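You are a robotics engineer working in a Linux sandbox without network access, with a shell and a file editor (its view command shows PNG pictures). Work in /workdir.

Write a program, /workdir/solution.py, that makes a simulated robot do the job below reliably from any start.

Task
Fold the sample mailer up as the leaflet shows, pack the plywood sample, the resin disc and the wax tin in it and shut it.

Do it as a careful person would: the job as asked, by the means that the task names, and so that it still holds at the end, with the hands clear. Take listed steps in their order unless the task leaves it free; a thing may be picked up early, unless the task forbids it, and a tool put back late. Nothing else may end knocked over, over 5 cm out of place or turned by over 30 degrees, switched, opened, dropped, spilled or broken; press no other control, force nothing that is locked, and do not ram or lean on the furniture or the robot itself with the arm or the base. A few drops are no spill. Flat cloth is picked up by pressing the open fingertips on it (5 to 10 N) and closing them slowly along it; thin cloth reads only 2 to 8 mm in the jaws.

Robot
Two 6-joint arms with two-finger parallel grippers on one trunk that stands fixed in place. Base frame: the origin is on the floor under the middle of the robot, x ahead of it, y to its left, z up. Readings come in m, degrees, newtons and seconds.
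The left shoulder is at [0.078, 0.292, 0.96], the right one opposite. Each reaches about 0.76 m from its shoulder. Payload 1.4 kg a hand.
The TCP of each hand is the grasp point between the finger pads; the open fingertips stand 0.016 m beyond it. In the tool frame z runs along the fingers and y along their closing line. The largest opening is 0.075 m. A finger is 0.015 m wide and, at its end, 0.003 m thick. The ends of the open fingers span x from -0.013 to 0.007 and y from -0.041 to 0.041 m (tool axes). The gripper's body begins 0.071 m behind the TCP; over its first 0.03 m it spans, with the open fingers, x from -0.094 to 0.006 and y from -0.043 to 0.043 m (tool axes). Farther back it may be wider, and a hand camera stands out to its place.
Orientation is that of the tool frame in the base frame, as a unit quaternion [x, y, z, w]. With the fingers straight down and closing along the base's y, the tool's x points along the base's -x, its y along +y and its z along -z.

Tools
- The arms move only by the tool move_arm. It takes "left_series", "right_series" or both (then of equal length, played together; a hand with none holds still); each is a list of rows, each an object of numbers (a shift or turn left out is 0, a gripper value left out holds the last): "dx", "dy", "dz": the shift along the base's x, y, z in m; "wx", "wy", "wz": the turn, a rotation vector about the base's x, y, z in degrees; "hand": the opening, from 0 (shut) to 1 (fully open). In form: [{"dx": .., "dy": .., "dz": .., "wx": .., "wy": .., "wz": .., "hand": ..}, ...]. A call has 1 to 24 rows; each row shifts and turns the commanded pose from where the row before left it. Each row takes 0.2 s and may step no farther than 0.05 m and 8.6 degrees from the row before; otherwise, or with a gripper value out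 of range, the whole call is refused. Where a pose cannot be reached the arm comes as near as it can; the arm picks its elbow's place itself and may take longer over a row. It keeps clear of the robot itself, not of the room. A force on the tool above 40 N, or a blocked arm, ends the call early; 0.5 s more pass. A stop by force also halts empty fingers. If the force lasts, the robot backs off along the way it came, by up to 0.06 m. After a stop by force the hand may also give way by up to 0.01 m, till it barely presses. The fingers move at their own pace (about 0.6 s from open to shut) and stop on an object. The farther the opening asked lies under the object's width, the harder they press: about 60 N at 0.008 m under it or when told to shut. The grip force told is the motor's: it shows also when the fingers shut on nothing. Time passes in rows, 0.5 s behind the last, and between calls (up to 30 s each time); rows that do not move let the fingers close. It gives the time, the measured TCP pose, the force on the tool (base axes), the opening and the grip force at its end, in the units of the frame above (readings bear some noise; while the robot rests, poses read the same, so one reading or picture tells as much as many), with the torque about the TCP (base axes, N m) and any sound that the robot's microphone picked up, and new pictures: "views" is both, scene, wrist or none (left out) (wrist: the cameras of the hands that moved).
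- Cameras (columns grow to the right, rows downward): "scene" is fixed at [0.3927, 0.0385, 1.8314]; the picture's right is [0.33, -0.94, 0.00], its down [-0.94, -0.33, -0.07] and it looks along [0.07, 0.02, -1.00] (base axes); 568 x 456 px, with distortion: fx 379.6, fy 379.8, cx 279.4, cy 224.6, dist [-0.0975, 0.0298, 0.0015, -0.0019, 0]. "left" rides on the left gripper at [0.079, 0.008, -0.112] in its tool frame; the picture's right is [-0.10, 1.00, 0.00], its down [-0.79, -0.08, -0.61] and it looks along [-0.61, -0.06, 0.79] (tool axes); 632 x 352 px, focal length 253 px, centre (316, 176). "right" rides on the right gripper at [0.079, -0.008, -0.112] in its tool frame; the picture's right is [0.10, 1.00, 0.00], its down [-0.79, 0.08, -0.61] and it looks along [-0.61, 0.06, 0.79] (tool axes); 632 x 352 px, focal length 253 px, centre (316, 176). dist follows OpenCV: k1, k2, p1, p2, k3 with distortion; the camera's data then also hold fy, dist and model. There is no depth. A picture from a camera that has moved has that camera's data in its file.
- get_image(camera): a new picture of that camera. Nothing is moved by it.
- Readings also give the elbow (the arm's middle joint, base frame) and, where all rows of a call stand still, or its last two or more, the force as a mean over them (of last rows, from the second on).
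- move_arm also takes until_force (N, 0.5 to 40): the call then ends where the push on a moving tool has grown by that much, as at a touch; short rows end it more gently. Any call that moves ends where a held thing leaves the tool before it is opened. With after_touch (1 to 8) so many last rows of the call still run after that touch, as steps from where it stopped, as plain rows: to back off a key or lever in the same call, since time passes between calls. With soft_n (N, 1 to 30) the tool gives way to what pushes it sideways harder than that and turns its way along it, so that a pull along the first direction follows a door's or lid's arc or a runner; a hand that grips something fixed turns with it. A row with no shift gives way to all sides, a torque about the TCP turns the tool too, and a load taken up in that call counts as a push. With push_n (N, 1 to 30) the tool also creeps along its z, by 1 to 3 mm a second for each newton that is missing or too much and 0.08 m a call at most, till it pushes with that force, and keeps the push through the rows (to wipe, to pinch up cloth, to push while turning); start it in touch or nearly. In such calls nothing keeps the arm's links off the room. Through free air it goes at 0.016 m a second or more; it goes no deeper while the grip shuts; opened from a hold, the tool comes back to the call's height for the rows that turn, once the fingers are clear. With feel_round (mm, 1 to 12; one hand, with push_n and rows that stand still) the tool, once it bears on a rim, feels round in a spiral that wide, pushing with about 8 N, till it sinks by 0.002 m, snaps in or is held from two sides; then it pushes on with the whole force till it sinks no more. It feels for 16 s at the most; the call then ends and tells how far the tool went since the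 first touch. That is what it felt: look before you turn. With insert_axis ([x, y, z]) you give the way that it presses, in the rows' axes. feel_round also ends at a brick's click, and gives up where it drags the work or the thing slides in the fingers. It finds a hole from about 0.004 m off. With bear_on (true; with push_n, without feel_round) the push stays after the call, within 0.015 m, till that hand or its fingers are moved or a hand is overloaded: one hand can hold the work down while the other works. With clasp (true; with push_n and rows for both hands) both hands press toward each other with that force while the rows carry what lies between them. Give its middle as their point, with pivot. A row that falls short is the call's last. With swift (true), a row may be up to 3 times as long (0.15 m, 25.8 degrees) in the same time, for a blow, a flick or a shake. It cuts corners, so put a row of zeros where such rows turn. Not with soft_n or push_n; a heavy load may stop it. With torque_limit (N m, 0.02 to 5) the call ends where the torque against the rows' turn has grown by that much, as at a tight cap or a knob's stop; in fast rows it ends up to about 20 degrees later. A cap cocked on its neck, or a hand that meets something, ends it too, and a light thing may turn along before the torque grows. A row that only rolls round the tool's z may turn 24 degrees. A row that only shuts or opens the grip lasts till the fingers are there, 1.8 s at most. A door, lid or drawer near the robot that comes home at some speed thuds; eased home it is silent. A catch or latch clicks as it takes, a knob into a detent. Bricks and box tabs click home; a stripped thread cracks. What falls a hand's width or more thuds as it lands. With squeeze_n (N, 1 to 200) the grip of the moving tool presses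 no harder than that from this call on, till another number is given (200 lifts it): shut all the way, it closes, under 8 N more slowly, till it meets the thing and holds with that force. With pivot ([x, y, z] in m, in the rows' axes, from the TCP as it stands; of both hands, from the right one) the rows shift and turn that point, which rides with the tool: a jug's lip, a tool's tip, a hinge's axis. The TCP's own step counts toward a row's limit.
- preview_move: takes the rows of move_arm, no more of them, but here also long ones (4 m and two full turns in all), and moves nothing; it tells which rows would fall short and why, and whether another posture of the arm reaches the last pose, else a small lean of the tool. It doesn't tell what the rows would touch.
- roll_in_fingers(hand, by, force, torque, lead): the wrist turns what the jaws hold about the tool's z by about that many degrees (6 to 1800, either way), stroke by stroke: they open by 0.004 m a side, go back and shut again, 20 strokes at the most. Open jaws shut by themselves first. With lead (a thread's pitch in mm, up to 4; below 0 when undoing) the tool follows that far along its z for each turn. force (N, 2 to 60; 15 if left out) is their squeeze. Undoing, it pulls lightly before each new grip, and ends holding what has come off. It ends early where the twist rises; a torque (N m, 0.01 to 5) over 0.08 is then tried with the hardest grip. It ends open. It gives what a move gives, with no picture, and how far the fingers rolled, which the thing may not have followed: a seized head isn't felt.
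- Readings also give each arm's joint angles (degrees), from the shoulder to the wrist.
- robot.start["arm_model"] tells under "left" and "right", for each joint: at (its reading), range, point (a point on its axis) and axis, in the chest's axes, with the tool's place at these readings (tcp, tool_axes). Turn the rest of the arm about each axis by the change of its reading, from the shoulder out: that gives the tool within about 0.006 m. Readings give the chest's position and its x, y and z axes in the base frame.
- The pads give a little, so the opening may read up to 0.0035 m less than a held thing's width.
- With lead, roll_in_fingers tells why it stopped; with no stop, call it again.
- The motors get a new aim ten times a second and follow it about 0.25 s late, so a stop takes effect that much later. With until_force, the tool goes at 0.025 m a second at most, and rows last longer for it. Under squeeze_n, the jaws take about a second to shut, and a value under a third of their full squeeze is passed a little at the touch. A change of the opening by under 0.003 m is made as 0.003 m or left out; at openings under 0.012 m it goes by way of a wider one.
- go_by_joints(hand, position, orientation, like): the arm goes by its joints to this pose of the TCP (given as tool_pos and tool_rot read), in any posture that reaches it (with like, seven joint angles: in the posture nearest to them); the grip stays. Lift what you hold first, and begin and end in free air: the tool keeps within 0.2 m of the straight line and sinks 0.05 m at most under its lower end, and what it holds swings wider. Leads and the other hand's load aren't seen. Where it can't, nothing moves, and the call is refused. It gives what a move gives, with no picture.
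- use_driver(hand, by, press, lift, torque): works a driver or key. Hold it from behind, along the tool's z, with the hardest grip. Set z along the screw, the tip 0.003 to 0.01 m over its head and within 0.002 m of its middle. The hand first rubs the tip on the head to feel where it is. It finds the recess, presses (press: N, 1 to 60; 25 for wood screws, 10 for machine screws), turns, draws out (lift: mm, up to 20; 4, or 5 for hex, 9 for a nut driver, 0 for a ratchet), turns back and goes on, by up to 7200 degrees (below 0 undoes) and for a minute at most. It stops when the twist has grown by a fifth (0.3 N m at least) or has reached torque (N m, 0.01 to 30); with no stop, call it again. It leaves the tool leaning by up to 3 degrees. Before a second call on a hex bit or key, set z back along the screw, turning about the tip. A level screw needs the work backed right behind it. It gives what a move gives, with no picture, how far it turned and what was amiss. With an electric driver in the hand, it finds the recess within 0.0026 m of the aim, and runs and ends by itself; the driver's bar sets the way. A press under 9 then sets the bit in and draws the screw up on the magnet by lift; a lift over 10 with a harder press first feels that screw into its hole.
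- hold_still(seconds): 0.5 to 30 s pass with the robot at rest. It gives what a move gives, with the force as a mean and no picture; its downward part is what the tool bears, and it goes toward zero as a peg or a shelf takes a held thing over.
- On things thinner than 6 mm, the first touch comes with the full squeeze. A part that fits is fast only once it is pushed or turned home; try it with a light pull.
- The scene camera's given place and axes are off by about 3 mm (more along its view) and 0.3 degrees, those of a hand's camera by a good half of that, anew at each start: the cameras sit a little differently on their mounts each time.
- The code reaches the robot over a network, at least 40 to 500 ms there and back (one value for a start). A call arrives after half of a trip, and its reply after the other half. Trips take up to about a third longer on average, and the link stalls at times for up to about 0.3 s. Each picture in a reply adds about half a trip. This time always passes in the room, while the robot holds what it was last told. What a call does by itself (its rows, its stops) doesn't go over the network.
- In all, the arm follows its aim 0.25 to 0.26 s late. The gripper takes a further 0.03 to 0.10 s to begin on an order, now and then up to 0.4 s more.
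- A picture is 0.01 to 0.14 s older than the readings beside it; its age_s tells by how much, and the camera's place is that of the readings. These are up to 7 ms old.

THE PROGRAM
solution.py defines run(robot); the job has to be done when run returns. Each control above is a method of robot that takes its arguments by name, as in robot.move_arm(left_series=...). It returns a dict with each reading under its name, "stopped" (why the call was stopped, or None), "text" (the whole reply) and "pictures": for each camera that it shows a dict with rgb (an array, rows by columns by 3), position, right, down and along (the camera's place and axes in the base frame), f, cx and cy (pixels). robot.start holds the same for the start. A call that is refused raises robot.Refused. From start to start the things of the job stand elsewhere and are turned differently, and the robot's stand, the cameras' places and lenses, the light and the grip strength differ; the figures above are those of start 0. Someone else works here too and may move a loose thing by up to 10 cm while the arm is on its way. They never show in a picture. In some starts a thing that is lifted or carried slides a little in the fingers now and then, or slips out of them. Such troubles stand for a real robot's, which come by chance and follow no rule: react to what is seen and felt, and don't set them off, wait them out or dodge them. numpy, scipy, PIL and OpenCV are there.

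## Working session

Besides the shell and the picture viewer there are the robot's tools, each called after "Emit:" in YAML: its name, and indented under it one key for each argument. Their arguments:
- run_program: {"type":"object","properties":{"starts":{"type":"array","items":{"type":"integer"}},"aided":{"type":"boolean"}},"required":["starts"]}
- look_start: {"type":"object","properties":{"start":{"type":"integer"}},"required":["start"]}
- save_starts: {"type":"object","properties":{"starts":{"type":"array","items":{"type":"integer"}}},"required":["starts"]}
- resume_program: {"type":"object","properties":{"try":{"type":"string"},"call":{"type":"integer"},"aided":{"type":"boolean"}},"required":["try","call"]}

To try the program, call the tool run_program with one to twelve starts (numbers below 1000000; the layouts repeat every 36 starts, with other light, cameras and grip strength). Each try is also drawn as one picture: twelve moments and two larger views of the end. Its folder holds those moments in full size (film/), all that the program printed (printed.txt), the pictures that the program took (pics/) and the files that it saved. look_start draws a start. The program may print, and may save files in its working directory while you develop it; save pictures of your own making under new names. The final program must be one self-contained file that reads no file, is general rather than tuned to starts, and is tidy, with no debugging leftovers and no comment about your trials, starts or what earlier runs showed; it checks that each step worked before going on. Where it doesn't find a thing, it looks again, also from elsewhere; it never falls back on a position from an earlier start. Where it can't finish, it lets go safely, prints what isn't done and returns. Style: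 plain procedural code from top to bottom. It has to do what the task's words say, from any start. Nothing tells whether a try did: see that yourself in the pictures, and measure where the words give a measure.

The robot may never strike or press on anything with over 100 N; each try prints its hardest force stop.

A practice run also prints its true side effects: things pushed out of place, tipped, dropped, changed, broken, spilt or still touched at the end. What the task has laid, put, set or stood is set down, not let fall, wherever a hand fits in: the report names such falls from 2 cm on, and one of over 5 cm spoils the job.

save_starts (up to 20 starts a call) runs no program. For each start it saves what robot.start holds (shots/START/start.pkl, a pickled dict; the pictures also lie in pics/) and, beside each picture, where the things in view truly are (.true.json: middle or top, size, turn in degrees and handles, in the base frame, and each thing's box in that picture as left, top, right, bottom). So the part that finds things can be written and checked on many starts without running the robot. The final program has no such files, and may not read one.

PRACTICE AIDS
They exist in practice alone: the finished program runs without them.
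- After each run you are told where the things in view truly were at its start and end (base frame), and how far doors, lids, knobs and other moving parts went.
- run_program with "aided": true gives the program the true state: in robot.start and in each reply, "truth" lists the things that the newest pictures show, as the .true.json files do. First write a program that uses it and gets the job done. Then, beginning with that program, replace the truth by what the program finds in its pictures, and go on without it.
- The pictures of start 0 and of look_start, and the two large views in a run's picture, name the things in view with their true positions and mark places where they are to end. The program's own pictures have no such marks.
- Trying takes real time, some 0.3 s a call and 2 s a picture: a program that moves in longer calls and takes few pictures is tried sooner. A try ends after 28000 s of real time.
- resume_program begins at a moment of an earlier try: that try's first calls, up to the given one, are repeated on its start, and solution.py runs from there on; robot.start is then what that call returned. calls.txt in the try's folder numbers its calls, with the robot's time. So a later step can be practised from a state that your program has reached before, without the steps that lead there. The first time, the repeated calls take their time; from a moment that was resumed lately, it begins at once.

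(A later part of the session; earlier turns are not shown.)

```bash
cd /workdir && cat src/a_model.py src/b_see.py
```

```text
import cv2
import numpy as np
from scipy.spatial.transform import Rotation

# Lengths are in mm and angles in degrees. The mailer's own frame has its origin on the table under the middle of
# the bottom panel, x along the box (left end negative), y towards the lid and z up.
TABLE = 740.0
CARD = 2.6
HANDS = ("left", "right")
SIDE = {"left": 1, "right": -1}
OTHER = {"left": "right", "right": "left"}
DOWN = np.diag([-1.0, 1.0, -1.0])
TIP = np.array([1.0, 0.0, 14.0])
FINGER_END = np.array([[x, y, z] for z, xs, ys in ((14, (-5, 7), (0, 2.3)), (-12, (-25.6, 7.7), (0, 6.4)))
                       for x in xs for y in ys])
RANGE = np.array([[-148, 173], [-88, 118], [16, 175], [-88, 88], [2, 178], [-118, 118]], float)
S = {}


class Trouble(Exception):
    pass


def turn(vector):
    """Rotation matrix of a rotation vector."""
    angle = np.radians(np.sqrt(np.dot(vector, vector)))
    if angle < 1e-9:
        return np.eye(3)
    x, y, z = np.radians(vector) / angle
    k = np.array([[0, -z, y], [z, 0, -x], [-y, x, 0]])
    return np.eye(3) + np.sin(angle) * k + (1 - np.cos(angle)) * k @ k


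def turn_between(a, b):
    return np.degrees(Rotation.from_matrix(b @ a.T).as_rotvec())


def wrap(angle):
    return (angle + 180) % 360 - 180


def sin(angle):
    return np.sin(np.radians(angle))


def cos(angle):
    return np.cos(np.radians(angle))


# ---------------------------------------------------------------- the arms

def forward(hand, q):
    """TCP position, tool axes, and a point and the axis of each joint."""
    s = SIDE[hand]
    points = np.array([[60, 0, 919], [80, 0, 960], [80, 0, 1224], [325, 0, 1284], [325, 0, 1210], [325, 0, 1175],
                       [281, 0, 1043.7]]) + [0, 300 * s, 0]
    axes = np.array([[0, 0, -s], [0, 1, 0], [0, 1, 0], [0, 1, 0], [s, 0, 0], [0, 0, s]], float)
    tool = DOWN
    for j, angle in enumerate(q - np.array([0, 0, 90, 90, 90, 0])):
        r = turn(axes[j] * angle)
        points[j + 1:] = points[j] + (points[j + 1:] - points[j]) @ r.T
        axes[j + 1:] = axes[j + 1:] @ r.T
        tool = r @ tool
    return points[6], tool, points[:6], axes


def inverse(hand, position, tool):
    """Joint angles for a TCP pose; the elbow comes out under its range where the pose is too far away."""
    s = SIDE[hand]
    wrist = position - tool @ [44, 0, 166.3] - [60, 300 * s, 960]
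    bearing = np.degrees(np.arctan2(wrist[1], wrist[0]))
    pitch, lean, roll = Rotation.from_matrix(turn([0, 0, -bearing]) @ tool @ DOWN).as_euler("YXZ", degrees=True)
    out, up = np.hypot(wrist[0], wrist[1]) + 74 * sin(pitch) - 20, wrist[2] + 74 * cos(pitch)
    bend = np.degrees(np.arccos(np.clip((out ** 2 + up ** 2 - 264 ** 2 - 252.24 ** 2) / (2 * 264 * 252.24), -1, 1)))
    shoulder = np.degrees(np.arctan2(out, up) - np.arctan2(252.24 * sin(bend), 264 + 252.24 * cos(bend)))
    elbow = bend + 13.76
    return np.array([-s * bearing, shoulder, elbow, 180 + pitch - shoulder - elbow, 90 + s * lean, s * roll])


def hand_hulls(opening):
    """Convex pieces of the gripper, in the tool frame."""
    sections = [(14, -5, 2.3), (-12, -25.6, 6.4), (-60, -60, 24), (-71, -80, 24)]
    pieces = [np.array([[x, y, z] for x in (-94, 6) for y in (-45, 45) for z in (-71, -101)], float)]
    for s in (1, -1):
        for pair in (sections[:2], sections[1:]):
            pieces.append(np.array([[x, s * (opening / 2 + y), z] for z, back, thick in pair
                                    for x in (back, 6) for y in (0, thick)], float))
    return pieces


# ---------------------------------------------------------------- the mailer

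def die_cut():
    """Each panel's parent, a point and the axis of its crease, and its outline when flat."""
    notch = [(-11 * cos(a), -104 + 11 * sin(a)) for a in range(0, 181, 30)]
    panels = {
        "bottom": (None, None, None, [(-98.2, -46.5), (98.2, -46.5), (98.2, 46.5), (-98.2, 46.5)]),
        "front": ("bottom", (0, -46.5), (-1, 0), [(-94.8, -104), *notch, (94.8, -104), (94.8, -46.5), (-94.8, -46.5)]),
        "back": ("bottom", (0, 46.5), (1, 0), [(-94.8, 46.5), (94.8, 46.5), (94.8, 104.5), (-94.8, 104.5)]),
        "lid": ("back", (0, 104.5), (1, 0), [(-87, 104.5), (87, 104.5), (87, 194.3), (-87, 194.3)]),
        "flap": ("lid", (0, 194.3), (1, 0), [(-81, 194.3), (81, 194.3), (81, 226), (78, 236), (71, 243), (61, 246),
                                             (-61, 246), (-71, 243), (-78, 236), (-81, 226)])}
    ear = [(94.8, 50), (135.5, 50), (135.5, 87), (112, 102), (94.8, 102)]
    wing = [(87, 107), (100, 112), (113, 121), (126, 135), (135.5, 150), (135.5, 171), (87, 187)]
    for hand in HANDS:
        s = -SIDE[hand]
        for name, parent, crease, outline in [
                ("front ear", "front", 94.8, [(x, -y) for x, y in ear[::-1]]),
                ("back ear", "back", 94.8, ear),
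                ("wing", "lid", 87, wing),
                ("outer", "bottom", 98.2, [(98.2, -47.5), (156.2, -47.5), (156.2, 47.5), (98.2, 47.5)]),
                ("top", hand + " outer", 156.2, [(156.2, -44), (163.1, -44), (163.1, 44), (156.2, 44)]),
                ("inner", hand + " top", 163.1, [(163.1, -43.5), (219, -41), (219, 41), (163.1, 43.5)])]:
            panels[hand + " " + name] = (parent, (s * crease, 0), (0, -s), [(s * x, y) for x, y in outline[::s]])
    return {name: (parent, point and np.array([*point, CARD / 2]), axis and np.array([*axis, 0.0]),
                   np.array([[x, y, CARD / 2] for x, y in outline]))
            for name, (parent, point, axis, outline) in panels.items()}


PANELS = die_cut()
CREASES = list(PANELS)[1:]


def panel_frames(angles):
    """For each panel the turn and shift that take it from flat to folded, in the mailer's frame."""
    frames = {"bottom": (np.eye(3), np.zeros(3))}
    for name in CREASES:
        parent, point, axis, _ = PANELS[name]
        r, (above, shift) = turn(axis * angles.get(name, 0.0)), frames[parent]
        frames[name] = (above @ r, above @ (point - r @ point) + shift)
    return frames


def edge_samples():
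    """Points along all panels' edges, the outward direction at each, and the panel's number."""
    points, normals, owners = [], [], []
    for k, (_, _, _, outline) in enumerate(PANELS.values()):
        for a, b in zip(outline, np.roll(outline, -1, 0)):
            length = np.linalg.norm(b - a)
            count = max(1, int(length / 4))
            for i in range(count):
                points.append(a + (b - a) * (i + 0.5) / count)
                normals.append(np.array([b[1] - a[1], a[0] - b[0], 0]) / length)
                owners.append(k)
    return np.array(points), np.array(normals), np.array(owners)


def carried_by(crease):
    """Which panels move when this crease is bent."""
    names = {crease}
    for name in CREASES:
        if PANELS[name][0] in names:
            names.add(name)
    return np.array([name in names for name in PANELS])


EDGE, EDGE_NORMAL, EDGE_PANEL = edge_samples()
CARRIED = np.array([carried_by(name)[EDGE_PANEL] for name in CREASES])


# ---------------------------------------------------------------- seeing
# One state vector, with its covariance, holds the mailer's pose and creases, the offsets of each arm's joints, the
# errors of the cameras' mounts, and the play that is new in each picture. Every picture refines it.

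POSE = slice(0, 3)
FOLDS = slice(3, 19)
OFFSETS = {"left": slice(19, 25), "right": slice(25, 31)}
MOUNT = {"left": slice(31, 37), "right": slice(37, 43), "scene": slice(43, 49)}
PLAY = slice(49, 55)


def start_state():
    spread = np.zeros(55)
    spread[POSE], spread[FOLDS], spread[PLAY] = (10, 10, 3), 0.3, (0.3, 0.3, 0.3, 0.6, 0.6, 0.6)
    spread[MOUNT["scene"]] = 0.3, 0.3, 0.3, 3, 3, 4
    for hand in HANDS:
        spread[OFFSETS[hand]] = 0.5, 0.5, 0.7, 2, 2, 2.5
        spread[MOUNT[hand]] = 0.2, 0.2, 0.2, 1.6, 1.6, 1.6
    S.update(x=np.zeros(55), cov=np.diag(spread ** 2), grey={}, sighted=set())


def folds():
    return dict(zip(CREASES, S["x"][FOLDS]))


def reset(index, value, spread):
    S["x"][index] = value
    S["cov"][index, :] = S["cov"][:, index] = 0
    S["cov"][index, index] = spread ** 2


def expect(angles, spread):
    """Says where creases should stand now, and how sure that is."""
    for name, angle in angles.items():
        reset(FOLDS.start + CREASES.index(name), angle, spread)


def may_have_slid(distance, angle):
    S["cov"][POSE, POSE] += np.diag([distance, distance, angle]) ** 2


def mailer_frame():
    x, y, yaw = S["x"][POSE]
    return turn([0, 0, yaw]), np.array([x, y, TABLE])


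def joints(hand):
    return np.delete(np.array(S["reply"][hand + "_joint angles"], float), 2)


def read_pose(hand):
    reply = S["reply"]
    return np.array(reply[hand + "_tool_pos"]) * 1000, Rotation.from_quat(reply[hand + "_tool_rot"]).as_matrix()


def true_arm(hand):
    """The arm as it truly stands: its reading, put right by the joints' offsets."""
    position, tool = read_pose(hand)
    plain, plain_tool, _, _ = forward(hand, joints(hand))
    true, true_tool, points, axes = forward(hand, joints(hand) + S["x"][OFFSETS[hand]])
    return position + true - plain, true_tool @ plain_tool.T @ tool, points, axes


def camera(name, picture):
    """Where the camera truly is, and the twists (state index, axis, point) by which the state moves it."""
    axes = np.array([picture["right"], picture["down"], picture["along"]], float).T
    place, mount, twists = np.array(picture["position"]) * 1000, S["x"][MOUNT[name]], []
    if name in HANDS:
        position, tool = read_pose(name)
        true, true_tool, points, joint_axes = true_arm(name)
        play = S["x"][PLAY]
        r = turn(play[:3]) @ true_tool @ tool.T
        place, axes = true + play[3:] + r @ (place - position), r @ axes
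        twists += [(OFFSETS[name].start + j, joint_axes[j], points[j]) for j in range(6)]
        twists += [(PLAY.start + j, np.eye(3)[j % 3], true if j < 3 else None) for j in range(6)]
    twists += [(MOUNT[name].start + j, axes[:, j % 3], place if j < 3 else None) for j in range(6)]
    return {"place": place + axes @ mount[3:], "axes": axes @ turn(mount[:3]), "twists": twists,
            "f": np.array([picture["f"], picture.get("fy", picture["f"])]),
            "centre": np.array([picture["cx"], picture["cy"]]), "dist": picture.get("dist"),
            "shape": picture["rgb"].shape[:2]}


def project(cam, points):
    local = (points - cam["place"]) @ cam["axes"]
    flat = local[..., :2] / np.maximum(local[..., 2:], 5.0)
    if cam["dist"] is not None:
        k1, k2, p1, p2, k3 = cam["dist"]
        x, y = flat[..., 0], flat[..., 1]
        r2 = np.minimum(x * x + y * y, 1.6)
        gain = 1 + k1 * r2 + k2 * r2 ** 2 + k3 * r2 ** 3
        flat = np.stack([x * gain + 2 * p1 * x * y + p2 * (r2 + 2 * x * x),
                         y * gain + p1 * (r2 + 2 * y * y) + 2 * p2 * x * y], -1)
    return flat * cam["f"] + cam["centre"]


def sample(image, pixels):
    pixels = np.clip(pixels, -9000, 9000).astype(np.float32)
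    return cv2.remap(image, pixels[..., 0], pixels[..., 1], cv2.INTER_LINEAR, borderValue=np.nan)


def paint(mask, cam, points, convex=True):
    """Fills the picture of a polygon, or of a convex body, as far as it lies before the camera."""
    depth = (points - cam["place"]) @ cam["axes"][:, 2] - 10
    kept = []
    for i in range(len(points)):
        if depth[i] >= 0:
            kept.append(points[i])
        for j in range(i) if convex else [(i + 1) % len(points)]:
            if depth[i] * depth[j] < 0:
                kept.append(points[i] + (points[j] - points[i]) * depth[i] / (depth[i] - depth[j]))
    if len(kept) > 2:
        pixels = np.round(np.clip(project(cam, np.array(kept)), -20000, 20000) * 4).astype(np.int32)
        cv2.fillPoly(mask, [cv2.convexHull(pixels) if convex else pixels], 1, shift=2)


def robot_mask(name, cam):
    """The pixels that the robot's own arms may cover."""
    mask = np.zeros(cam["shape"], np.uint8)
    ball = np.array([[x, y, z] for x in (-1, 0, 1) for y in (-1, 0, 1) for z in (-1, 0, 1) if (x + y + z) % 2], float)
    ball /= np.linalg.norm(ball, axis=1)[:, None]
    for hand in HANDS:
        position, tool, points, axes = true_arm(hand)
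        for piece in hand_hulls(S["reply"][hand + "_opening"] * 1000):
            paint(mask, cam, position + (piece + (hand != name) * 3 * np.sign(piece - piece.mean(0))) @ tool.T)
        if hand != name:
            rods = [(points[1], points[2], 55), (points[2], points[3], 55), (points[3], points[4], 70),
                    (points[4], position + tool @ [-44, 0, -110], 50),
                    (points[4], points[4] + 65 * SIDE[hand] * axes[4], 48),
                    (position + tool @ [0, 0, -125], position + tool @ [85, 0, -118], 22)]
            for a, b, radius in rods:
                paint(mask, cam, np.vstack([a + radius * ball, b + radius * ball]))
    if name in HANDS:
        mask[255:, 170:470] = 1
    else:
        paint(mask, cam, np.array([[x, y, z] for x in (-130, 168) for y in (-400, 400) for z in (850, 920)], float))
    return cv2.dilate(mask, np.ones((9, 9) if name in HANDS else (3, 3))) > 0


def view_of(name, picture):
    """A picture's camera and its logarithmic colours, NaN behind the robot."""
    cam = camera(name, picture)
    logs = np.log(cv2.GaussianBlur(picture["rgb"].astype(np.float32), (0, 0), 0.7) + 2)
    logs[robot_mask(name, cam)] = np.nan
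    return {"name": name, "cam": cam, "logs": logs}


def from_above(view, xs, ys, height=0.0):
    """The view's colours on a level grid: rows along x, columns along y."""
    points = np.stack([*np.meshgrid(xs, ys, indexing="ij"), np.full((len(xs), len(ys)), TABLE + height)], -1)
    logs = sample(view["logs"], project(view["cam"], points))
    logs[(points - view["cam"]["place"]) @ view["cam"]["axes"][:, 2] < 25] = np.nan
    return logs


def hues(view, logs):
    """How much redder than blue, and greener than red, these colours are than the table: the same in shade."""
    if view["name"] not in S["grey"]:
        table = from_above(view, np.arange(360, 550, 4), np.arange(-440, 440, 4)).reshape(-1, 3)
        table = table[table.min(1) > 3.4] @ np.array([[1, -1], [0, 1], [-1, 0]])
        if len(table) < 300:
            return np.zeros((2, *logs.shape[:-1]), np.float32) * np.nan
        S["grey"][view["name"]] = np.median(table[abs(table[:, 0] - np.percentile(table[:, 0], 15)) < 0.13], 0)
    red, green = S["grey"][view["name"]].astype(np.float32)
    return logs[..., 0] - logs[..., 2] - red, logs[..., 1] - logs[..., 0] - green


def card_map(view, logs):
    """1 on card, 0 on the grey table, NaN behind the robot."""
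    card = np.clip(hues(view, logs)[0] / 0.38, 0, 1)
    card[logs.max(-1) < 3] = 0
    return card


def silhouette(cam, angles):
    """The pixels that the mailer covers with its creases at these angles, and the panels' frames."""
    r, origin = mailer_frame()
    frames = [(r @ a, r @ b + origin) for a, b in panel_frames(angles).values()]
    mask = np.zeros(cam["shape"], np.uint8)
    for (a, b), (_, _, _, corners) in zip(frames, PANELS.values()):
        for face in (-CARD / 2, CARD / 2):
            paint(mask, cam, (corners + [0, 0, face]) @ a.T + b, convex=False)
    return mask, frames


def outline(cam):
    """The points of the mailer's outline in this view: places, pixels, outward directions, sample numbers."""
    mask, frames = silhouette(cam, folds())
    turns, shifts = np.array([a for a, _ in frames])[EDGE_PANEL], np.array([b for _, b in frames])[EDGE_PANEL]
    points = np.einsum("nij,nj->ni", turns, EDGE) + shifts
    outward, face = np.einsum("nij,nj->ni", turns, EDGE_NORMAL), turns[:, :, 2]
    pixels = project(cam, points)
    along = project(cam, points + np.cross(face, outward)) - pixels
    stride = np.linalg.norm(along, axis=1) + 1e-9
    normals = np.c_[along[:, 1], -along[:, 0]] / stride[:, None]
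    normals *= np.sign(((project(cam, points + outward) - pixels) * normals).sum(1))[:, None]
    points = points + face * CARD / 2 * np.sign(((project(cam, points + face) - pixels) * normals).sum(1))[:, None]
    pixels = project(cam, points)
    beyond = sample(mask.astype(np.float32), pixels[:, None] + normals[:, None] * np.array([2.5, 5])[:, None])
    seen = np.flatnonzero((beyond.max(1) < 0.3) & ((points - cam["place"]) @ cam["axes"][:, 2] > 25) & (stride > 0.1))
    return points[seen], pixels[seen], normals[seen], seen


def slopes(cam, points, pixels, normals, seen):
    """How far each outline point moves along its direction, in pixels, for each element of the state."""
    gradient = np.stack([((project(cam, points + 0.1 * e) - pixels) * normals).sum(1) / 0.1 for e in np.eye(3)], 1)
    r, origin = mailer_frame()
    frames = panel_frames(folds())
    table = np.zeros((len(points), len(S["x"])))
    table[:, :2] = gradient[:, :2]
    table[:, 2] = np.radians(np.cross(points - origin, gradient)[:, 2])
    for k, name in enumerate(CREASES):
        (a, b), (_, point, axis, _) = frames[name], PANELS[name]
        lever = points - origin - r @ (a @ point + b)
        table[:, FOLDS.start + k] = np.radians(np.cross(lever, gradient) @ (r @ a @ axis)) * CARRIED[k, seen]
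    for index, axis, point in cam["twists"]:
        table[:, index] = -(gradient @ axis if point is None else np.radians(np.cross(points - point, gradient) @ axis))
    return table


def find_edges(card, pixels, normals, reach):
    """The nearest step from card to no card along each direction, within reach: its distance and strength."""
    steps = np.arange(-reach.max() - 2, reach.max() + 2.1, 0.5)
    profile = sample(card, pixels[:, None] + steps[None, :, None] * normals[:, None])
    drop, steps = np.nan_to_num(profile[:, :-8] - profile[:, 8:]), steps[4:-4]
    best = (drop * (abs(steps) <= reach[:, None]) * (1 - 0.3 * abs(steps) / reach[:, None])).argmax(1)
    strength = drop[np.arange(len(best)), best] * (abs(steps[best]) <= reach)
    weight = np.clip(drop - 0.6 * strength[:, None], 0, 1) * (abs(np.arange(len(steps)) - best[:, None]) < 7)
    return (weight * steps).sum(1) / (weight.sum(1) + 1e-9), strength


def refine(name, picture, card, prior, reaches):
    """Fits the state to the picture's edges. Returns the information matrix and the matched share and count."""
    inverse_cov = np.linalg.inv(S["cov"])
    information, share, count = inverse_cov, 0.0, 0
    for limit in reaches:
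        cam = camera(name, picture)
        points, pixels, normals, seen = outline(cam)
        if len(seen) < 8:
            return inverse_cov, 0.0, 0
        table = slopes(cam, points, pixels, normals, seen)
        reach = np.clip(2.5 * np.sqrt(((table @ S["cov"]) * table).sum(1)) + 2, 3, limit)
        gap, strength = find_edges(card, pixels, normals, reach)
        found, step = strength > 0.35, np.zeros(len(prior))
        for _ in range(4):
            weight = found * 0.3 / (1 + ((gap - table @ step) / np.maximum(0.8, reach / 4)) ** 2)
            information = inverse_cov + table.T @ (table * weight[:, None])
            step = np.linalg.solve(information, table.T @ (weight * gap) + inverse_cov @ (prior - S["x"]))
        S["x"] = S["x"] + step
        visible = np.isfinite(sample(card, pixels[:, None] + normals[:, None] * np.array([-3, 3])[:, None]).sum(1))
        count = int((found & (abs(gap - table @ step) < 1.8)).sum())
        share = count / max(1, visible.sum())
    return information, share, count


def rough_aim(name, picture, card):
    """A first guess at a wrist's offsets, from a search for the turn that puts card inside the outline."""
    cam = camera(name, picture)
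    points, pixels, normals, seen = outline(cam)
    table = slopes(cam, points, pixels, normals, seen)[:, OFFSETS[name]][:, 3:]
    guesses = np.stack(np.meshgrid(*[np.arange(-7, 7.1, 1.0)] * 3), -1).reshape(-1, 3)
    moved = pixels + (guesses @ table.T)[..., None] * normals
    score = np.nansum(sample(card, moved - 6 * normals) - sample(card, moved + 6 * normals), 1)
    S["x"][OFFSETS[name]][3:] += guesses[np.argmax(score - 0.2 * (guesses ** 2).sum(1))]


def sight_fingers(hand, picture):
    """Finds how the camera sits on its mount, from where the open fingers show in its picture."""
    dark = -np.log(cv2.GaussianBlur(picture["rgb"].astype(np.float32).mean(2), (0, 0), 0.6) + 8)
    position, tool, _, _ = true_arm(hand)
    shift = S["x"][MOUNT[hand]][3:]
    for reach in (10.0, 7.0, 4.0, 3.0, 2.0):
        cam, points, normals = camera(hand, picture), [], []
        for side in (1, -1):
            corners = position + (FINGER_END + [0, S["reply"][hand + "_opening"] * 500, 0]) * [1, side, 1] @ tool.T
            pixels = project(cam, corners)
            ring = cv2.convexHull(pixels.astype(np.float32), returnPoints=False)[:, 0]
            for i, j in zip(ring, np.roll(ring, -1)):
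                run, length = pixels[j] - pixels[i], np.linalg.norm(pixels[j] - pixels[i])
                count = max(1, int(length / 3)) if min(i, j) < 4 else 0
                points += [corners[i] + (corners[j] - corners[i]) * (k + 0.5) / count for k in range(count)]
                normals += [np.array([run[1], -run[0]]) / length] * count
        points, normals = np.array(points), np.array(normals)
        pixels = project(cam, points)
        table = np.stack([((project(cam, points - axis) - pixels) * normals).sum(1) for axis in cam["axes"].T], 1)
        gap, strength = find_edges(dark, pixels, normals, np.full(len(points), reach))
        weight = (strength > 0.15) / (1 + (gap / (reach / 2)) ** 2)
        shift += np.linalg.solve(table.T @ (table * weight[:, None]) + 0.2 * np.eye(3),
                                 table.T @ (weight * gap) - 0.2 * shift)
    for j in range(3):
        reset(MOUNT[hand].start + 3 + j, shift[j], 0.5 if weight.mean() > 0.5 else 1.6)


def use_picture(name, picture):
    """Refines the state from one picture; says which share of the outline in view lay where it should."""
    first = name in HANDS and name not in S["sighted"]
    for j, spread in enumerate((0.3, 0.3, 0.3, 0.6, 0.6, 0.6)):
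        reset(PLAY.start + j, 0.0, spread)
    if first:
        sight_fingers(name, picture)
    view = view_of(name, picture)
    card, prior = card_map(view, view["logs"]), S["x"].copy()
    if first:
        rough_aim(name, picture, card)
    information, share, count = refine(name, picture, card, prior, (24, 18, 13, 9, 6, 4, 3, 3))
    if share < 0.5 or count < 20:
        S["x"] = prior
        return 0.0
    S["cov"] = np.linalg.inv(information)
    S["sighted"].add(name)
    return share


def best_guess(pictures, guesses):
    """Takes the one of these sets of angles that covers far more card and less table than the present ones do."""
    scores = np.zeros(len(guesses) + 1)
    for name, picture in pictures.items():
        view = view_of(name, picture)
        cam = view["cam"]
        area = min(np.linalg.norm(cam["place"] - mailer_frame()[1]) / cam["f"][0], 1.5) ** 2
        evidence = area * np.nan_to_num(2 * card_map(view, view["logs"]) - 1)
        scores += [evidence[silhouette(cam, {**folds(), **guess})[0] > 0].sum() for guess in [{}, *guesses]]
    print('   guess', guesses[scores[1:].argmax()], round(scores.max() - scores[0]))
    if scores.max() < scores[0] + 350:
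        return False
    expect(guesses[scores[1:].argmax()], 6)
    return True
```

```bash
cd /workdir && cat src/c_move.py src/d_find.py
```

```text
# ---------------------------------------------------------------- moving
# A pose is (TCP position, tool axes, opening), truly, in the base frame.

def take(reply):
    S["reply"] = reply
    S["clicks"] = S.get("clicks", 0) + reply["text"].count("click")
    return reply


def command_for(hand, position, tool):
    """The pose to ask for so that the hand truly gets to this one."""
    q = inverse(hand, position, tool)
    return forward(hand, q - S["x"][OFFSETS[hand]])[:2]


def aimed(hand):
    """The true pose that the hand was last sent to."""
    position, tool, opening = S["sent"][hand]
    return (*forward(hand, inverse(hand, position, tool) + S["x"][OFFSETS[hand]])[:2], opening)


def margin(hand, pose):
    """Degrees left to the nearest joint limit at this pose."""
    q = inverse(hand, pose[0], pose[1]) - S["x"][OFFSETS[hand]]
    return min((q - RANGE[:, 0]).min(), (RANGE[:, 1] - q).min())


def move(speed=150.0, **paths):
    """Takes one hand or both through their lists of poses, in step."""
    options = {key: paths.pop(key) for key in list(paths) if key not in HANDS}
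    rows = {hand: [] for hand in paths}
    for k in range(max(len(path) for path in paths.values())):
        legs, count = {}, 1.0
        for hand, path in paths.items():
            position, tool, opening = path[min(k, len(path) - 1)]
            position, tool = command_for(hand, position, tool)
            shift, spin = position - S["sent"][hand][0], turn_between(S["sent"][hand][1], tool)
            count = max(count, np.linalg.norm(shift) / (0.2 * speed), np.linalg.norm(spin) / 8.4)
            legs[hand], S["sent"][hand] = (shift, spin, opening), (position, tool, opening)
        count = int(np.ceil(count - 1e-6))
        for hand, (shift, spin, opening) in legs.items():
            values = [*(shift / count / 1000), *(spin / count), min(1.0, opening / 75)]
            rows[hand] += [dict(zip(("dx", "dy", "dz", "wx", "wy", "wz", "hand"), map(float, values)))] * count
    for first in range(0, max(len(series) for series in rows.values()), 24):
        reply = take(S["robot"].move_arm(**{hand + "_series": series[first:first + 24]
                                            for hand, series in rows.items()}, **options))
        if reply["stopped"] or "out of reach" in reply["text"]:
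            for hand in HANDS:
                S["sent"][hand] = (*read_pose(hand), S["sent"][hand][2])
            return False
    return True


def shifted(pose, shift):
    return pose[0] + shift, pose[1], pose[2]


def press(hand, force, stiffness=6.0):
    """Lowers a hand in small steps till it bears on something with this force."""
    top = aimed(hand)
    depth = 0.0
    while depth < 26:
        missing = force - S["reply"][hand + "_force"][2]
        if missing < -4 or missing < 2 and true_arm(hand)[0][2] > top[0][2] - depth + 0.8:
            return
        depth += np.clip(missing / stiffness, 1.0, 3.5)
        if not go(hand, shifted(top, [0, 0, -depth]), speed=40):
            break
    raise Trouble(f"the {hand} hand finds nothing firm to press on")


def held(heading, lean=0.0, toward=0.0):
    """Tool axes: the camera looks along heading, and the hand leans from upright towards a direction."""
    return turn([-lean * sin(toward), lean * cos(toward), 0]) @ turn([0, 0, heading]) @ DOWN


def at(hand, tip, tool, opening=0.0, finger=0):
    """A pose given in the mailer's frame as for the right hand, mirrored for the left.

    tip is the place of the middle between the fingertips, or, with finger, of the pad's end on that side."""
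    position = np.array(tip, float) - tool @ (TIP + [0, finger * opening / 2, 0])
    if hand == "left":
        position, tool = position * [-1, 1, 1], np.diag([-1.0, 1, 1]) @ tool @ np.diag([1.0, -1, 1])
    r, origin = mailer_frame()
    return origin + r @ position, r @ tool, opening


def local(hand, pose, finger=0):
    """Where the fingertip is in this pose, in the terms of at()."""
    r, origin = mailer_frame()
    side = -SIDE[hand]
    return r.T @ (pose[0] + pose[1] @ (TIP + [0, side * finger * pose[2] / 2, 0]) - origin) * [side, 1, 1]


def tip_of(hand, finger=0):
    return local(hand, (*true_arm(hand)[:2], S["reply"][hand + "_opening"] * 1000), finger)


def look(*names, guesses=()):
    """Takes new pictures and refines the state from them; returns the best share of outline that was matched.

    guesses are the ways in which creases may stand if the last step went wrong."""
    pictures = {name: S["robot"].get_image(camera=name)["pictures"][name] for name in names}
    shares = [use_picture(name, picture) for name, picture in pictures.items()]
    if guesses and best_guess(pictures, guesses):
        shares = [use_picture(name, picture) for name, picture in pictures.items()]
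    return max(shares)


def balls(hand, pose):
    """The hand and forearm as balls: centre and radius."""
    position, tool, _ = pose
    _, _, points, axes = forward(hand, inverse(hand, position, tool))
    local = np.array([[-3, 0, 0, 14], [-14, 0, -40, 26], [-20, 22, -86, 30], [-20, -22, -86, 30], [-68, 22, -86, 30],
                      [-68, -22, -86, 30], [-44, 0, -130, 40], [30, 0, -125, 18], [78, 0, -120, 22]], float)
    links = [[*points[4], 45], [*(points[3] + points[4]) / 2, 45], [*(points[4] + 60 * SIDE[hand] * axes[4]), 36]]
    links += [[*(points[3] + (points[2] - points[3]) * k / 5), 45] for k in range(6)]
    return np.vstack([np.c_[position + local[:, :3] @ tool.T, local[:, 3]], links])


def apart(a, b):
    return (np.linalg.norm(a[:, None, :3] - b[:, :3], axis=2) - a[:, 3:] - b[:, 3]).min()


def reachable(hand, pose):
    """Whether the arm gets to this pose with its joints off their limits and its wrist off the chest."""
    if margin(hand, pose) < 5:
        return False
    wrist = balls(hand, pose)[:12]
    beyond = np.maximum(0, np.c_[wrist[:, 0] - 168, abs(wrist[:, 1]) - 400, abs(wrist[:, 2] - 885) - 35])
    return (np.linalg.norm(beyond, axis=1) - wrist[:, 3]).min() > 25


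def go(hand, *poses, speed=150.0, **options):
    return move(speed, **{hand: list(poses)}, **options)


def finger_skin(opening):
    """Points on the surface of both fingers, in the tool frame."""
    z = np.arange(14, -60, -1.5)
    back, thick = (np.interp(-z, (-14, 12, 60), values) for values in ((-5, -25.6, -60), (2.3, 6.4, 24)))
    return np.vstack([np.c_[back + (7 - back) * a, s * (opening / 2 + thick * b), z]
                      for a in (0, 0.33, 0.67, 1) for b in (0, 1) for s in (1, -1)])


def against(hand, panel, spot, angles, tool, gap=0.0, opening=0.0, finger=0, level=False):
    """The pose in which a finger just touches a panel's outer face, its tip opposite a spot of the flat blank.

    As in at(), all is given as for the right hand. With level, the finger is not put lower than the spot."""
    r, shift = panel_frames(angles)[panel]
    away = -r[:, 2]
    if level and away[2] < 0:
        away = away * [1, 1, 0] / np.hypot(*away[:2])
    skin, ray = finger_skin(opening), r.T @ away
    skin = [*spot, 0] + (skin[finger * skin[:, 1] >= 0] - TIP - [0, finger * opening / 2, 0]) @ (r.T @ tool).T
    backs = -skin[:, 2] / ray[2]
    corners = cv2.convexHull(PANELS[panel][3][:, :2].astype(np.float32))[:, 0]
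    runs, offsets = np.roll(corners, -1, 0) - corners, (skin + backs[:, None] * ray)[:, None, :2] - corners
    inside = (runs[:, 0] * offsets[..., 1] - runs[:, 1] * offsets[..., 0] >= 0).all(1)
    return at(hand, r @ [*spot, 0] + shift + away * (backs[inside].max(initial=0) + gap), tool, opening, finger)


def hold(hand, spot, tool, force=22):
    """Presses the card down at a spot, and keeps pressing while the other hand works."""
    go(hand, at(hand, (*spot, 70), tool), at(hand, (*spot, 6), tool))
    press(hand, force)


def let_go(hand, rise=50.0):
    go(hand, shifted(aimed(hand), [0, 0, rise]))


def follow(hand, poses, lead=(0, 0, 0), speed=120):
    """Takes a hand through these poses against a load: each aim leads its pose by what the hand trailed before.

    Returns False, at once, where the hand is blocked."""
    lead = np.array(lead, float)
    for pose in poses:
        arrived = go(hand, shifted(pose, lead), speed=speed) or "left the tool" in S["reply"]["text"]
        miss = pose[0] - true_arm(hand)[0]
        if S.get('talk'): snap('scene'); say(f'miss {miss} lead {lead}', hand)
        if not arrived or miss[2] < -7:
            return False
        lead = np.clip(lead + 0.8 * miss, [-28, -28, -7], [28, 28, 10])
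    return True


# ---------------------------------------------------------------- finding things on the table

PLY, DISC, TIN = "plywood sample", "resin disc", "wax tin"
SIZE = {PLY: (45, 70), DISC: (44, 44), TIN: (48, 48)}
HEIGHT = {PLY: 18, DISC: 16, TIN: 18}
CELL = 4.0
XS, YS = np.arange(0, 930, CELL), np.arange(-660, 661, CELL)


def filled(shape, polygons):
    """A mask of polygons that are given in rows and columns."""
    mask = np.zeros(shape, np.uint8)
    for polygon in polygons:
        cv2.fillPoly(mask, [np.round(polygon[:, 1::-1] * 8).astype(np.int32)], 1, shift=3)
    return mask


def shadow_of_mailer(cam, yaw, height=0.0):
    """The mailer's panels as the camera sees them against a level plane, counted from the mailer's origin."""
    origin, r = mailer_frame()[1], turn([0, 0, yaw])
    eye, polygons = cam["place"] - origin, []
    for (a, b), (_, _, _, corners) in zip(panel_frames(folds()).values(), PANELS.values()):
        points = (corners @ a.T + b) @ r.T
        polygons.append(eye + (points - eye) * (eye[2] - height) / np.maximum(eye[2] - points[:, 2:], 15))
    return polygons


def find_mailer(view):
    """Searches the whole table for the mailer's outline and sets its pose; returns how well it fits, up to 1."""
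    logs = from_above(view, XS, YS)
    evidence = np.nan_to_num(2 * card_map(view, logs) - 1)
    evidence[(XS < S.get("edge", 0))[:, None] | np.zeros(len(YS), bool)] = 0
    evidence, best = np.pad(evidence, 70), (-1.0,)
    for yaw in range(-180, 180, 4):
        inside = filled((141, 141), [polygon / CELL + 70 for polygon in shadow_of_mailer(view["cam"], yaw)])
        ring = cv2.dilate(inside, np.ones((11, 11))) - inside
        score = cv2.matchTemplate(evidence, np.float32(inside / inside.sum() - ring / ring.sum()), cv2.TM_CCORR) / 2
        i, j = np.unravel_index(score.argmax(), score.shape)
        best = max(best, (score[i, j], XS[i], YS[j], yaw))
    for index, spread in enumerate((6, 6, 3)):
        reset(index, best[1 + index], spread)
    return best[0]


def find_table_edge(views):
    """The x of the table's front edge: where the table's grey gives way to the floor and the robot's base."""
    xs, ys, votes = np.arange(130, 420, 2.0), np.arange(-440, 441, CELL), 0
    for view in views:
        logs = from_above(view, xs, ys)
        red = hues(view, logs)[0]
        grey = abs(red) < 0.11
        level = np.median(logs[..., 1][grey & (xs > 330)[:, None]])
        votes += np.where(grey & (abs(logs[..., 1] - level) < 0.45), 1, np.where(red < 0.32, -1, 0)).sum(1)
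    return xs[np.cumsum(votes).argmin()]


def find_leaflet(view):
    """A mask of the table where the leaflet stands."""
    logs = from_above(view, XS, YS)
    red, far = hues(view, logs)[0], (XS > 500)[:, None]
    level = np.median(logs[..., 1][(abs(red) < 0.11) & (abs(XS - 480) < 90)[:, None] & (abs(YS) < 400)])
    white = cv2.morphologyEx(np.uint8(far & (logs[..., 1] > level + 0.3) & (red < 0.25)), cv2.MORPH_OPEN,
                             np.ones((3, 3)))
    count, labels, stats, _ = cv2.connectedComponentsWithStats(cv2.dilate(white, np.ones((5, 5))))
    if count < 2 or stats[1:, 4].max() < 600:
        return np.zeros(white.shape, np.uint8)
    cells = np.argwhere((labels == 1 + stats[1:, 4].argmax()) & (white > 0))
    return filled(white.shape, [cv2.convexHull(cells.astype(np.int32))[:, 0].astype(float)])


def footprint(item, yaw):
    """The item's outline about its middle."""
    width, length = SIZE[item]
    if item == PLY:
        points = np.array([[-1, -1], [1, -1], [1, 1], [-1, 1]]) * [width / 2, length / 2]
    else:
        points = np.array([[cos(a), sin(a)] for a in range(0, 360, 15)]) * width / 2
    return points @ turn([0, 0, yaw])[:2, :2].T


def free_room(without=()):
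    """For each cell of the table, the distance to the leaflet or the nearest sample."""
    taken = S["leaflet"] | filled(S["leaflet"].shape, [(footprint(item, yaw) + [x - XS[0], y - YS[0]]) / CELL
                                                       for item, (x, y, yaw) in S["items"].items()
                                                       if item not in without])
    return np.minimum(cv2.distanceTransform(1 - taken, cv2.DIST_L2, 5), 500) * CELL


def room_at(room, places):
    """The free room at places that are given as complex numbers."""
    return room[np.clip(np.round((places.real - XS[0]) / CELL).astype(int), 0, len(XS) - 1),
                np.clip(np.round((places.imag - YS[0]) / CELL).astype(int), 0, len(YS) - 1)]


def item_map(item, view, xs, ys, height):
    """On a level grid, 1 where the colour is the item's, else 0, and NaN behind the robot."""
    logs = from_above(view, xs, ys, height)
    red, green = hues(view, logs)
    if item == TIN:
        return np.clip((green - 0.15) / 0.3, 0, 1) * (logs[..., 1] > 3.3)
    if item == DISC:
        return np.clip((-green - 0.26) / 0.15, 0, 1) * (red > 0.5) * (logs[..., 0] > 3.6)
    corner, step = mailer_frame()[1] - [xs[0], ys[0], 0], xs[1] - xs[0]
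    card = filled(red.shape, [(polygon + corner) / step
                              for polygon in shadow_of_mailer(view["cam"], S["x"][POSE][2], height)])
    card = cv2.dilate(card, np.ones((int(4 / step) * 2 + 1,) * 2)) > 0
    wood = np.where(card, (red + green - 0.255) / 0.05, (red - 0.12) / 0.15)
    return np.clip(wood, 0, 1) * (green > -0.36) * (red > 0.12) * (logs[..., 0] > 3.4)


def fit_item(item, view, near, reach, step, level, hidden):
    """The best match of an item's outline within reach of a place: its score, up to 1, and its x, y and yaw."""
    half, middle = int(66 / step), level + HEIGHT[item] / 2
    xs, ys = (np.arange(centre - reach - 66, centre + reach + 66.5, step) for centre in near[:2])
    evidence = np.nan_to_num(item_map(item, view, xs, ys, middle), nan=hidden).astype(np.float32)
    eye, best = view["cam"]["place"] - [*near[:2], TABLE], (-1.0,)
    places = xs[:, None] + 1j * ys
    usable = ((room_at(free_room(SIZE), places) > 15) & (places.real > S["edge"])
              & (abs(places - 60 - 300j * np.sign(ys)) < 730))
    for yaw in [0] if item != PLY else np.arange(-90, 90, 6) if hidden == 0 else near[2] + np.arange(-8, 9):
        rims = [eye[:2] + (footprint(item, yaw) - eye[:2]) * (eye[2] - middle) / max(eye[2] - z, 20)
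                for z in (level, level + HEIGHT[item])]
        hull = cv2.convexHull(np.float32(np.vstack(rims)))[:, 0]
        inside = filled((2 * half + 1,) * 2, [hull * (1 - step / 50) / step + half])
        ring = cv2.dilate(inside, cv2.getStructuringElement(cv2.MORPH_ELLIPSE, (int(9 / step) * 2 + 1,) * 2)) - inside
        score = cv2.matchTemplate(evidence, np.float32(inside / inside.sum() - ring / ring.sum()), cv2.TM_CCORR)
        score *= usable[half:-half, half:-half]
        i, j = np.unravel_index(score.argmax(), score.shape)
        best = max(best, (score[i, j], xs[i + half], ys[j + half], yaw))
    return best[0], np.array(best[1:], float)


def find_item(item, view, near=(440, 0), reach=560, level=0.0):
    """Where an item lies in this view: how well it fits, up to 1, and its x, y and yaw."""
    score, place = fit_item(item, view, near, reach, 3.0, level, 0.0)
    return score, fit_item(item, view, place, 12, 1.0, level, 0.5)[1]
```

```bash
cd /workdir && cat src/e_arrange.py
```

```text
# ---------------------------------------------------------------- arranging the table

HAND_FOR = {PLY: "right", DISC: "right", TIN: "left"}
PACKING_LEAN = {PLY: 30, DISC: 0, TIN: 0}
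GRASP_HEIGHT = 7.0
MIDDLE = 45j
FRICTION_RADIUS = 135.0
WORK_X = 398.0


def pose_at(place, height, tool, opening=0.0):
    """The pose with the fingertips at this height over a place of the table."""
    return np.array([*place[:2], TABLE + height]) - tool @ TIP, tool, opening


def bearing_of(hand, place):
    return np.degrees(np.arctan2(place[1] - 300 * SIDE[hand], place[0] - 60))


def aside(hand, x=300, y=390):
    return pose_at((x, y * SIDE[hand]), 200, held(-75 * SIDE[hand], 8, 180), 75)


def way_to(hand, pose, height):
    """Up to a height, across with the wrist turning the way it can, and down to the pose."""
    start, end = (shifted(p, [0, 0, max(0, TABLE + height - (p[0] + p[1] @ TIP)[2])]) for p in (aimed(hand), pose))
    tool = forward(hand, (inverse(hand, *start[:2]) + inverse(hand, *end[:2])) / 2)[1]
    return [start, ((start[0] + end[0]) / 2, tool, start[2]), end, pose]


def travel(hand, pose, height=70, speed=200):
    return go(hand, *way_to(hand, pose, height), speed=speed)


def shoot(name):
    return view_of(name, S["robot"].get_image(camera=name)["pictures"][name])


def sweep_views():
    """Views of the whole table by all cameras, with the hands out of the way, and again from other places."""
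    for x, y in ((300, 390), (260, 520), (450, 330), (250, 230)):
        move(250, **{hand: way_to(hand, aside(hand, x, y), 200) for hand in HANDS})
        yield [shoot(name) for name in ("scene", *HANDS)]


def search_mailer():
    for views in sweep_views():
        before = S["x"].copy(), S["cov"].copy()
        if find_mailer(views[0]) > 0.3 and look("scene") > 0.6:
            return views
        S["x"], S["cov"] = before
    raise Trouble("the mailer is not to be seen")


def search_items(items):
    missing = list(items)
    for views in sweep_views():
        for item in list(missing):
            score, place = max((find_item(item, view) for view in views), key=lambda found: found[0])
            if score > 0.45:
                S["items"][item] = place
                missing.remove(item)
        if not missing:
            return
    raise Trouble(f"the {missing[0]} is not to be seen")


def survey():
    """Finds the mailer, the table's edge, the leaflet and the samples, and learns how the wrists truly stand."""
    views = search_mailer()
    S["leaflet"] = find_leaflet(views[0])
    middle = mailer_frame()[1] + mailer_frame()[0] @ [0, MIDDLE.imag, 0]
    for height, out, turned in ((130, 170, 0), (70, 160, 35)):
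        paths = {}
        for hand in HANDS:
            place = np.array([np.clip(middle[0] - 110 + 2 * turned, 260, 430), np.clip(middle[1], -60, 110) + out * SIDE[hand]])
            heading = np.degrees(np.arctan2(*(middle[:2] - place)[::-1]))
            paths[hand] = [pose_at(place, height, held(np.clip(heading, -85, 85), 8, 180), 75)]
        move(250, **paths)
        look(*HANDS)
    S["edge"] = find_table_edge(next(sweep_views()))
    search_items(SIZE)


def grasp_for(item, place, leans):
    """The heading and lean with which the hand can take or put the item at this place, or None."""
    hand, room = HAND_FOR[item], free_room([item])
    bearing = bearing_of(hand, place)
    if item == PLY:
        headings = sorted((place[2] + 90, place[2] - 90), key=lambda heading: abs(wrap(heading - bearing)))
    else:
        headings = [bearing - SIDE[hand] * angle for angle in (60, 30, 0, 90, -30, -60)]
    for least in (14, 4):
        for lean in leans:
            for heading in headings:
                tool = held(heading, lean, heading + 180)
                fingers = complex(*place[:2]) + np.array([37j, -37j]) * np.exp(1j * np.radians(heading))
                if room_at(room, fingers).min() > least and all(
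                        reachable(hand, pose_at(place, height, tool)) for height in (0, 65)):
                    return heading, lean
    return None


def draw_near(item):
    """Hooks the fingers behind an item that lies too far away, and draws it towards the shoulder."""
    hand, place = HAND_FOR[item], S["items"][item]
    bearing = bearing_of(hand, place)
    tool, outward = held(bearing - 90 * SIDE[hand], 52, bearing + 180), np.array([cos(bearing), sin(bearing), 0])
    behind = place + outward * ((footprint(item, place[2]) @ outward[:2]).max() + 24)
    if margin(hand, pose_at(behind, 35, tool)) < 0:
        raise Trouble(f"the {item} lies out of reach")
    travel(hand, pose_at(behind, 8, tool), 40)
    go(hand, pose_at(behind - 130 * outward, 8, tool), speed=80)
    go(hand, pose_at(behind - 115 * outward, 70, tool))
    S["items"][item] = place - 120 * outward


def holds(item):
    return -6 < S["reply"][HAND_FOR[item] + "_opening"] * 1000 - SIZE[item][0] < 4


def pick(item, leans):
    """Takes an item off the table; returns the lean of the grasp, or None where no grasp of these leans reaches it."""
    hand, opening = HAND_FOR[item], SIZE[item][0] + 26
    for _ in range(6):
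        grasp = grasp_for(item, S["items"][item], leans)
        if grasp is None:
            return None
        tool = held(grasp[0], grasp[1], grasp[0] + 180)
        travel(hand, pose_at(S["items"][item], 60, tool, opening), 70)
        score, place = find_item(item, shoot(hand), S["items"][item], 130)
        say(f'see {item} {score:.2f} {place} was {S["items"][item]} grasp {grasp}')
        if score < 0.4:
            search_items([item])
            continue
        moved, S["items"][item] = place - S["items"][item], place
        twist = wrap(2 * moved[2]) / 2
        if np.hypot(*moved[:2]) > 22 or abs(twist) > 15:
            continue
        tool = turn([0, 0, twist]) @ tool
        if go(hand, pose_at(place, 32, tool, opening), pose_at(place, GRASP_HEIGHT, tool, opening), speed=90):
            go(hand, pose_at(place, GRASP_HEIGHT, tool), squeeze_n=25)
            go(hand, pose_at(place, 36, tool), speed=90)
            say(f'lifted {item}', hand)
            if holds(item):
                return grasp[1]
        go(hand, pose_at(place, GRASP_HEIGHT + 4, tool, opening), pose_at(place, 60, tool, opening), squeeze_n=200)
    raise Trouble(f"the {item} cannot be picked up")


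def release(item, play):
    """Lowers the item till it stands, and opens the fingers by so much."""
    hand = HAND_FOR[item]
    press(hand, 6, 3)
    go(hand, (*aimed(hand)[:2], SIZE[item][0] + play), squeeze_n=200)


def park(item):
    """Puts an item aside, clear of the folding, and turned so that it is easy to pack."""
    hand = HAND_FOR[item]
    for _ in range(5):
        lean = pick(item, (PACKING_LEAN[item], 15, 0, 30, 40, -15, -28))
        if lean is None:
            draw_near(item)
            continue
        room, first = free_room([item]), max(S["edge"] + 65, 380 if item == PLY else 280)
        r, origin = mailer_frame()
        blank = (EDGE @ r.T + origin)[:, :2]
        for place in [(x, y * SIDE[hand], 90) for y in (410, 470) for x in np.arange(first, 560, 20)]:
            grasp = grasp_for(item, place, [lean])
            if (room_at(room, np.array(complex(*place[:2]))) > 80 and np.linalg.norm(blank - place[:2], axis=1).min() > 55
                    and grasp and grasp_for(item, place, [PACKING_LEAN[item]])):
                break
        else:
            place, grasp = S["items"][item], None
        tool = held(grasp[0], lean, grasp[0] + 180) if grasp else aimed(hand)[1]
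        travel(hand, pose_at(place, GRASP_HEIGHT + 5, tool), 36, 150)
        if holds(item):
            release(item, 20)
            let_go(hand, 55)
            S["items"][item] = np.array(place, float)
            say(f'parked {item} {place}', hand)
            return
        go(hand, (*aimed(hand)[:2], 75), squeeze_n=200)
        search_items([item])
    raise Trouble(f"the {item} cannot be put aside")


def edge_pushes():
    """All pushes on the flat blank's rim, as complex numbers counted from its middle.

    Returns the rim, and for each push the finger's place, the outward direction there, the blank's shift and turn
    for each mm of the finger's way, and the length of that way."""
    room = cv2.distanceTransform(1 - filled((600, 600), [panel[3] + 300 for panel in PANELS.values()]), cv2.DIST_L2, 5)
    free = room[tuple(np.round(EDGE + 18 * EDGE_NORMAL + 300).astype(int).T[:2])] > 16
    points, outward = EDGE @ [1, 1j, 0] - MIDDLE, EDGE_NORMAL @ [1, 1j, 0]
    straight = (np.roll(outward, 2) / np.roll(outward, -2)).real > 0.85
    chosen, slant, length = (grid.ravel() for grid in np.meshgrid(
        np.flatnonzero(free & straight)[::4], (-16, 0, 16), (12, 25, 42, 65, 95, 130, 175, 230)))
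    force = -outward[chosen] * np.exp(1j * np.radians(slant))
    spin = (points[chosen].conj() * force).imag / FRICTION_RADIUS ** 2 + 1e-9
    speed = abs(force + 1j * spin * points[chosen])
    return points[free][::6], points[chosen] + 4 * outward[chosen], outward[chosen], force / speed, spin / speed, length


RIM, PUSH_AT, PUSH_OUT, PUSH_SHIFT, PUSH_SPIN, PUSH_LENGTH = edge_pushes()


def pushed(middle, facing, shares):
    """The blank's middle and facing after these shares of each push, and the finger's place."""
    spin = np.exp(1j * PUSH_SPIN * PUSH_LENGTH * np.array(shares)[:, None])
    middles = middle + facing * PUSH_SHIFT * (spin - 1) / (1j * PUSH_SPIN)
    return middles, facing * spin, middles + facing * spin * PUSH_AT


def rate_pushes(middle, facing, goal, room):
    """The blank's middle and facing after each push, and how far it then is from the goal; infinite if unsafe."""
    middles, facings, fingers = pushed(middle, facing, (0, 0.25, 0.5, 0.75, 1))
    fingers[0] += 12 * facing * PUSH_OUT
    gaps = room_at(room, middles[..., None] + facings[..., None] * RIM).min(2)
    arm = fingers - 60 - 300j * np.sign(fingers[2].imag)
    outward = (np.diff(fingers, axis=0) / arm[1:]).real * abs(arm[1:]) / abs(np.diff(fingers, axis=0))
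    safe = ((gaps.min(0) >= min(14, gaps[0, 0])) & (middles.real.min(0) > min(S["edge"] + 70, middle.real - 2))
            & (fingers.real.min(0) > max(S["edge"] + 16, 235)) & (room_at(room, fingers).min(0) > 45)
            & (abs(arm[1:]) < 530 - 100 * outward).all(0) & (abs(arm) < 640).all(0))
    away = np.hypot(abs((middles[-1] - goal).real + 0.6j * (middles[-1] - goal).imag), 220 * np.angle(facings[-1] * 1j))
    return middles[-1], facings[-1], np.where(safe, away, np.inf)


def push_tool(hand, track):
    """An attitude in which the fingertips trail the wrist all along this track, so that they cannot dig in."""
    way = (track[-1] - track[0]) / abs(track[-1] - track[0])
    arm = track.mean() - 60 - 300j * SIDE[hand]
    runs = np.gradient(track) / abs(np.gradient(track))
    for back in (0, 14, 28, 40):
        lean = 24 * way - back * arm / abs(arm)
        for heading in sorted(-SIDE[hand] * np.array([25, 70, 115]), key=lambda a: abs(wrap(a - np.angle(way, deg=True)))):
            tool = held(heading, min(abs(lean), 48), np.angle(lean, deg=True))
            trail = ((tool @ [-44, 0, -180]) @ [1, 1j, 0] / runs).real
            if trail.min() > 35 and all(reachable(hand, pose_at((z.real, z.imag), height, tool))
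                                        for z in track[[0, len(track) // 2, -1]] for height in (0, 60)):
                return tool
    return None


def plan_push(goal):
    """The push that, with the best one after it, takes the blank nearest to its goal."""
    r, origin = mailer_frame()
    facing, room = complex(*r[:2, 0]), free_room()
    middle = complex(*origin[:2]) + facing * MIDDLE
    middles, facings, first = rate_pushes(middle, facing, goal, room)
    order = np.argsort(first)[:np.isfinite(first).sum()]
    order = np.r_[order[:50], order[50:650:6]]
    costs = [0.25 * first[k] + min(first[k], rate_pushes(middles[k], facings[k], goal, room)[2].min() + 5) for k in order]
    for k in order[np.argsort(costs)]:
        middles, facings, fingers = pushed(middle, facing, np.linspace(0, 1, int(PUSH_LENGTH[k] / 45) + 2))
        track = np.r_[fingers[0, k] + 12 * facing * PUSH_OUT[k], fingers[:, k]]
        hand = "left" if track.mean().imag > 0 else "right"
        tool = push_tool(hand, track)
        if tool is not None:
            end = middles[-1, k] - facings[-1, k] * MIDDLE
            return hand, tool, np.c_[track.real, track.imag], (end.real, end.imag, np.angle(facings[-1, k], deg=True))
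    raise Trouble("the hands cannot get at the blank")


def slide_blank():
    """Pushes the flat blank round by its rim till it lies before the robot with the lid away."""
    leaflet = XS[S["leaflet"][:, abs(YS) < 110].any(1)].min(initial=900)
    goal = np.array([max(min(WORK_X, leaflet - 266), S["edge"] + 76), 0, -90])
    for _ in range(24):
        off = S["x"][POSE] - goal
        if abs(off[0]) < 9 and abs(off[1]) < 20 and abs(wrap(off[2])) < 3:
            S["x"][2] = wrap(S["x"][2])
            return
        hand, tool, track, end = plan_push(complex(*goal[:2]) - 1j * MIDDLE)
        paths = {hand: way_to(hand, pose_at(track[0], 7, tool), 60)}
        if abs(aimed(OTHER[hand])[0][1]) < 380:
            go(OTHER[hand], aside(OTHER[hand]), speed=250)
        move(200, **paths)
        press(hand, 7, 3)
        level, lead = (aimed(hand)[0] + tool @ TIP)[2] - TABLE, np.zeros(2)
        lowest = level - 5
        for place in track[2:]:
            if not go(hand, pose_at(place + lead, level, tool), speed=110):
                break
            miss = pose_at(place, level, tool)[0] - true_arm(hand)[0]
            lead = np.clip(lead + 0.8 * miss[:2], -15, 15)
            level = max(lowest, level + np.clip((S["reply"][hand + "_force"][2] - 7) / 4, -1.5, 3))
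        go(hand, shifted((*true_arm(hand)[:2], 0.0), [0, 0, 60]))
        S["x"][POSE] = end
        may_have_slid(12, 6)
        if not look("scene"):
            search_mailer()
        look(hand)
        say(f'{hand} planned {np.array(end)} est {S["x"][POSE]}')
    raise Trouble("the blank will not go to its place")
```

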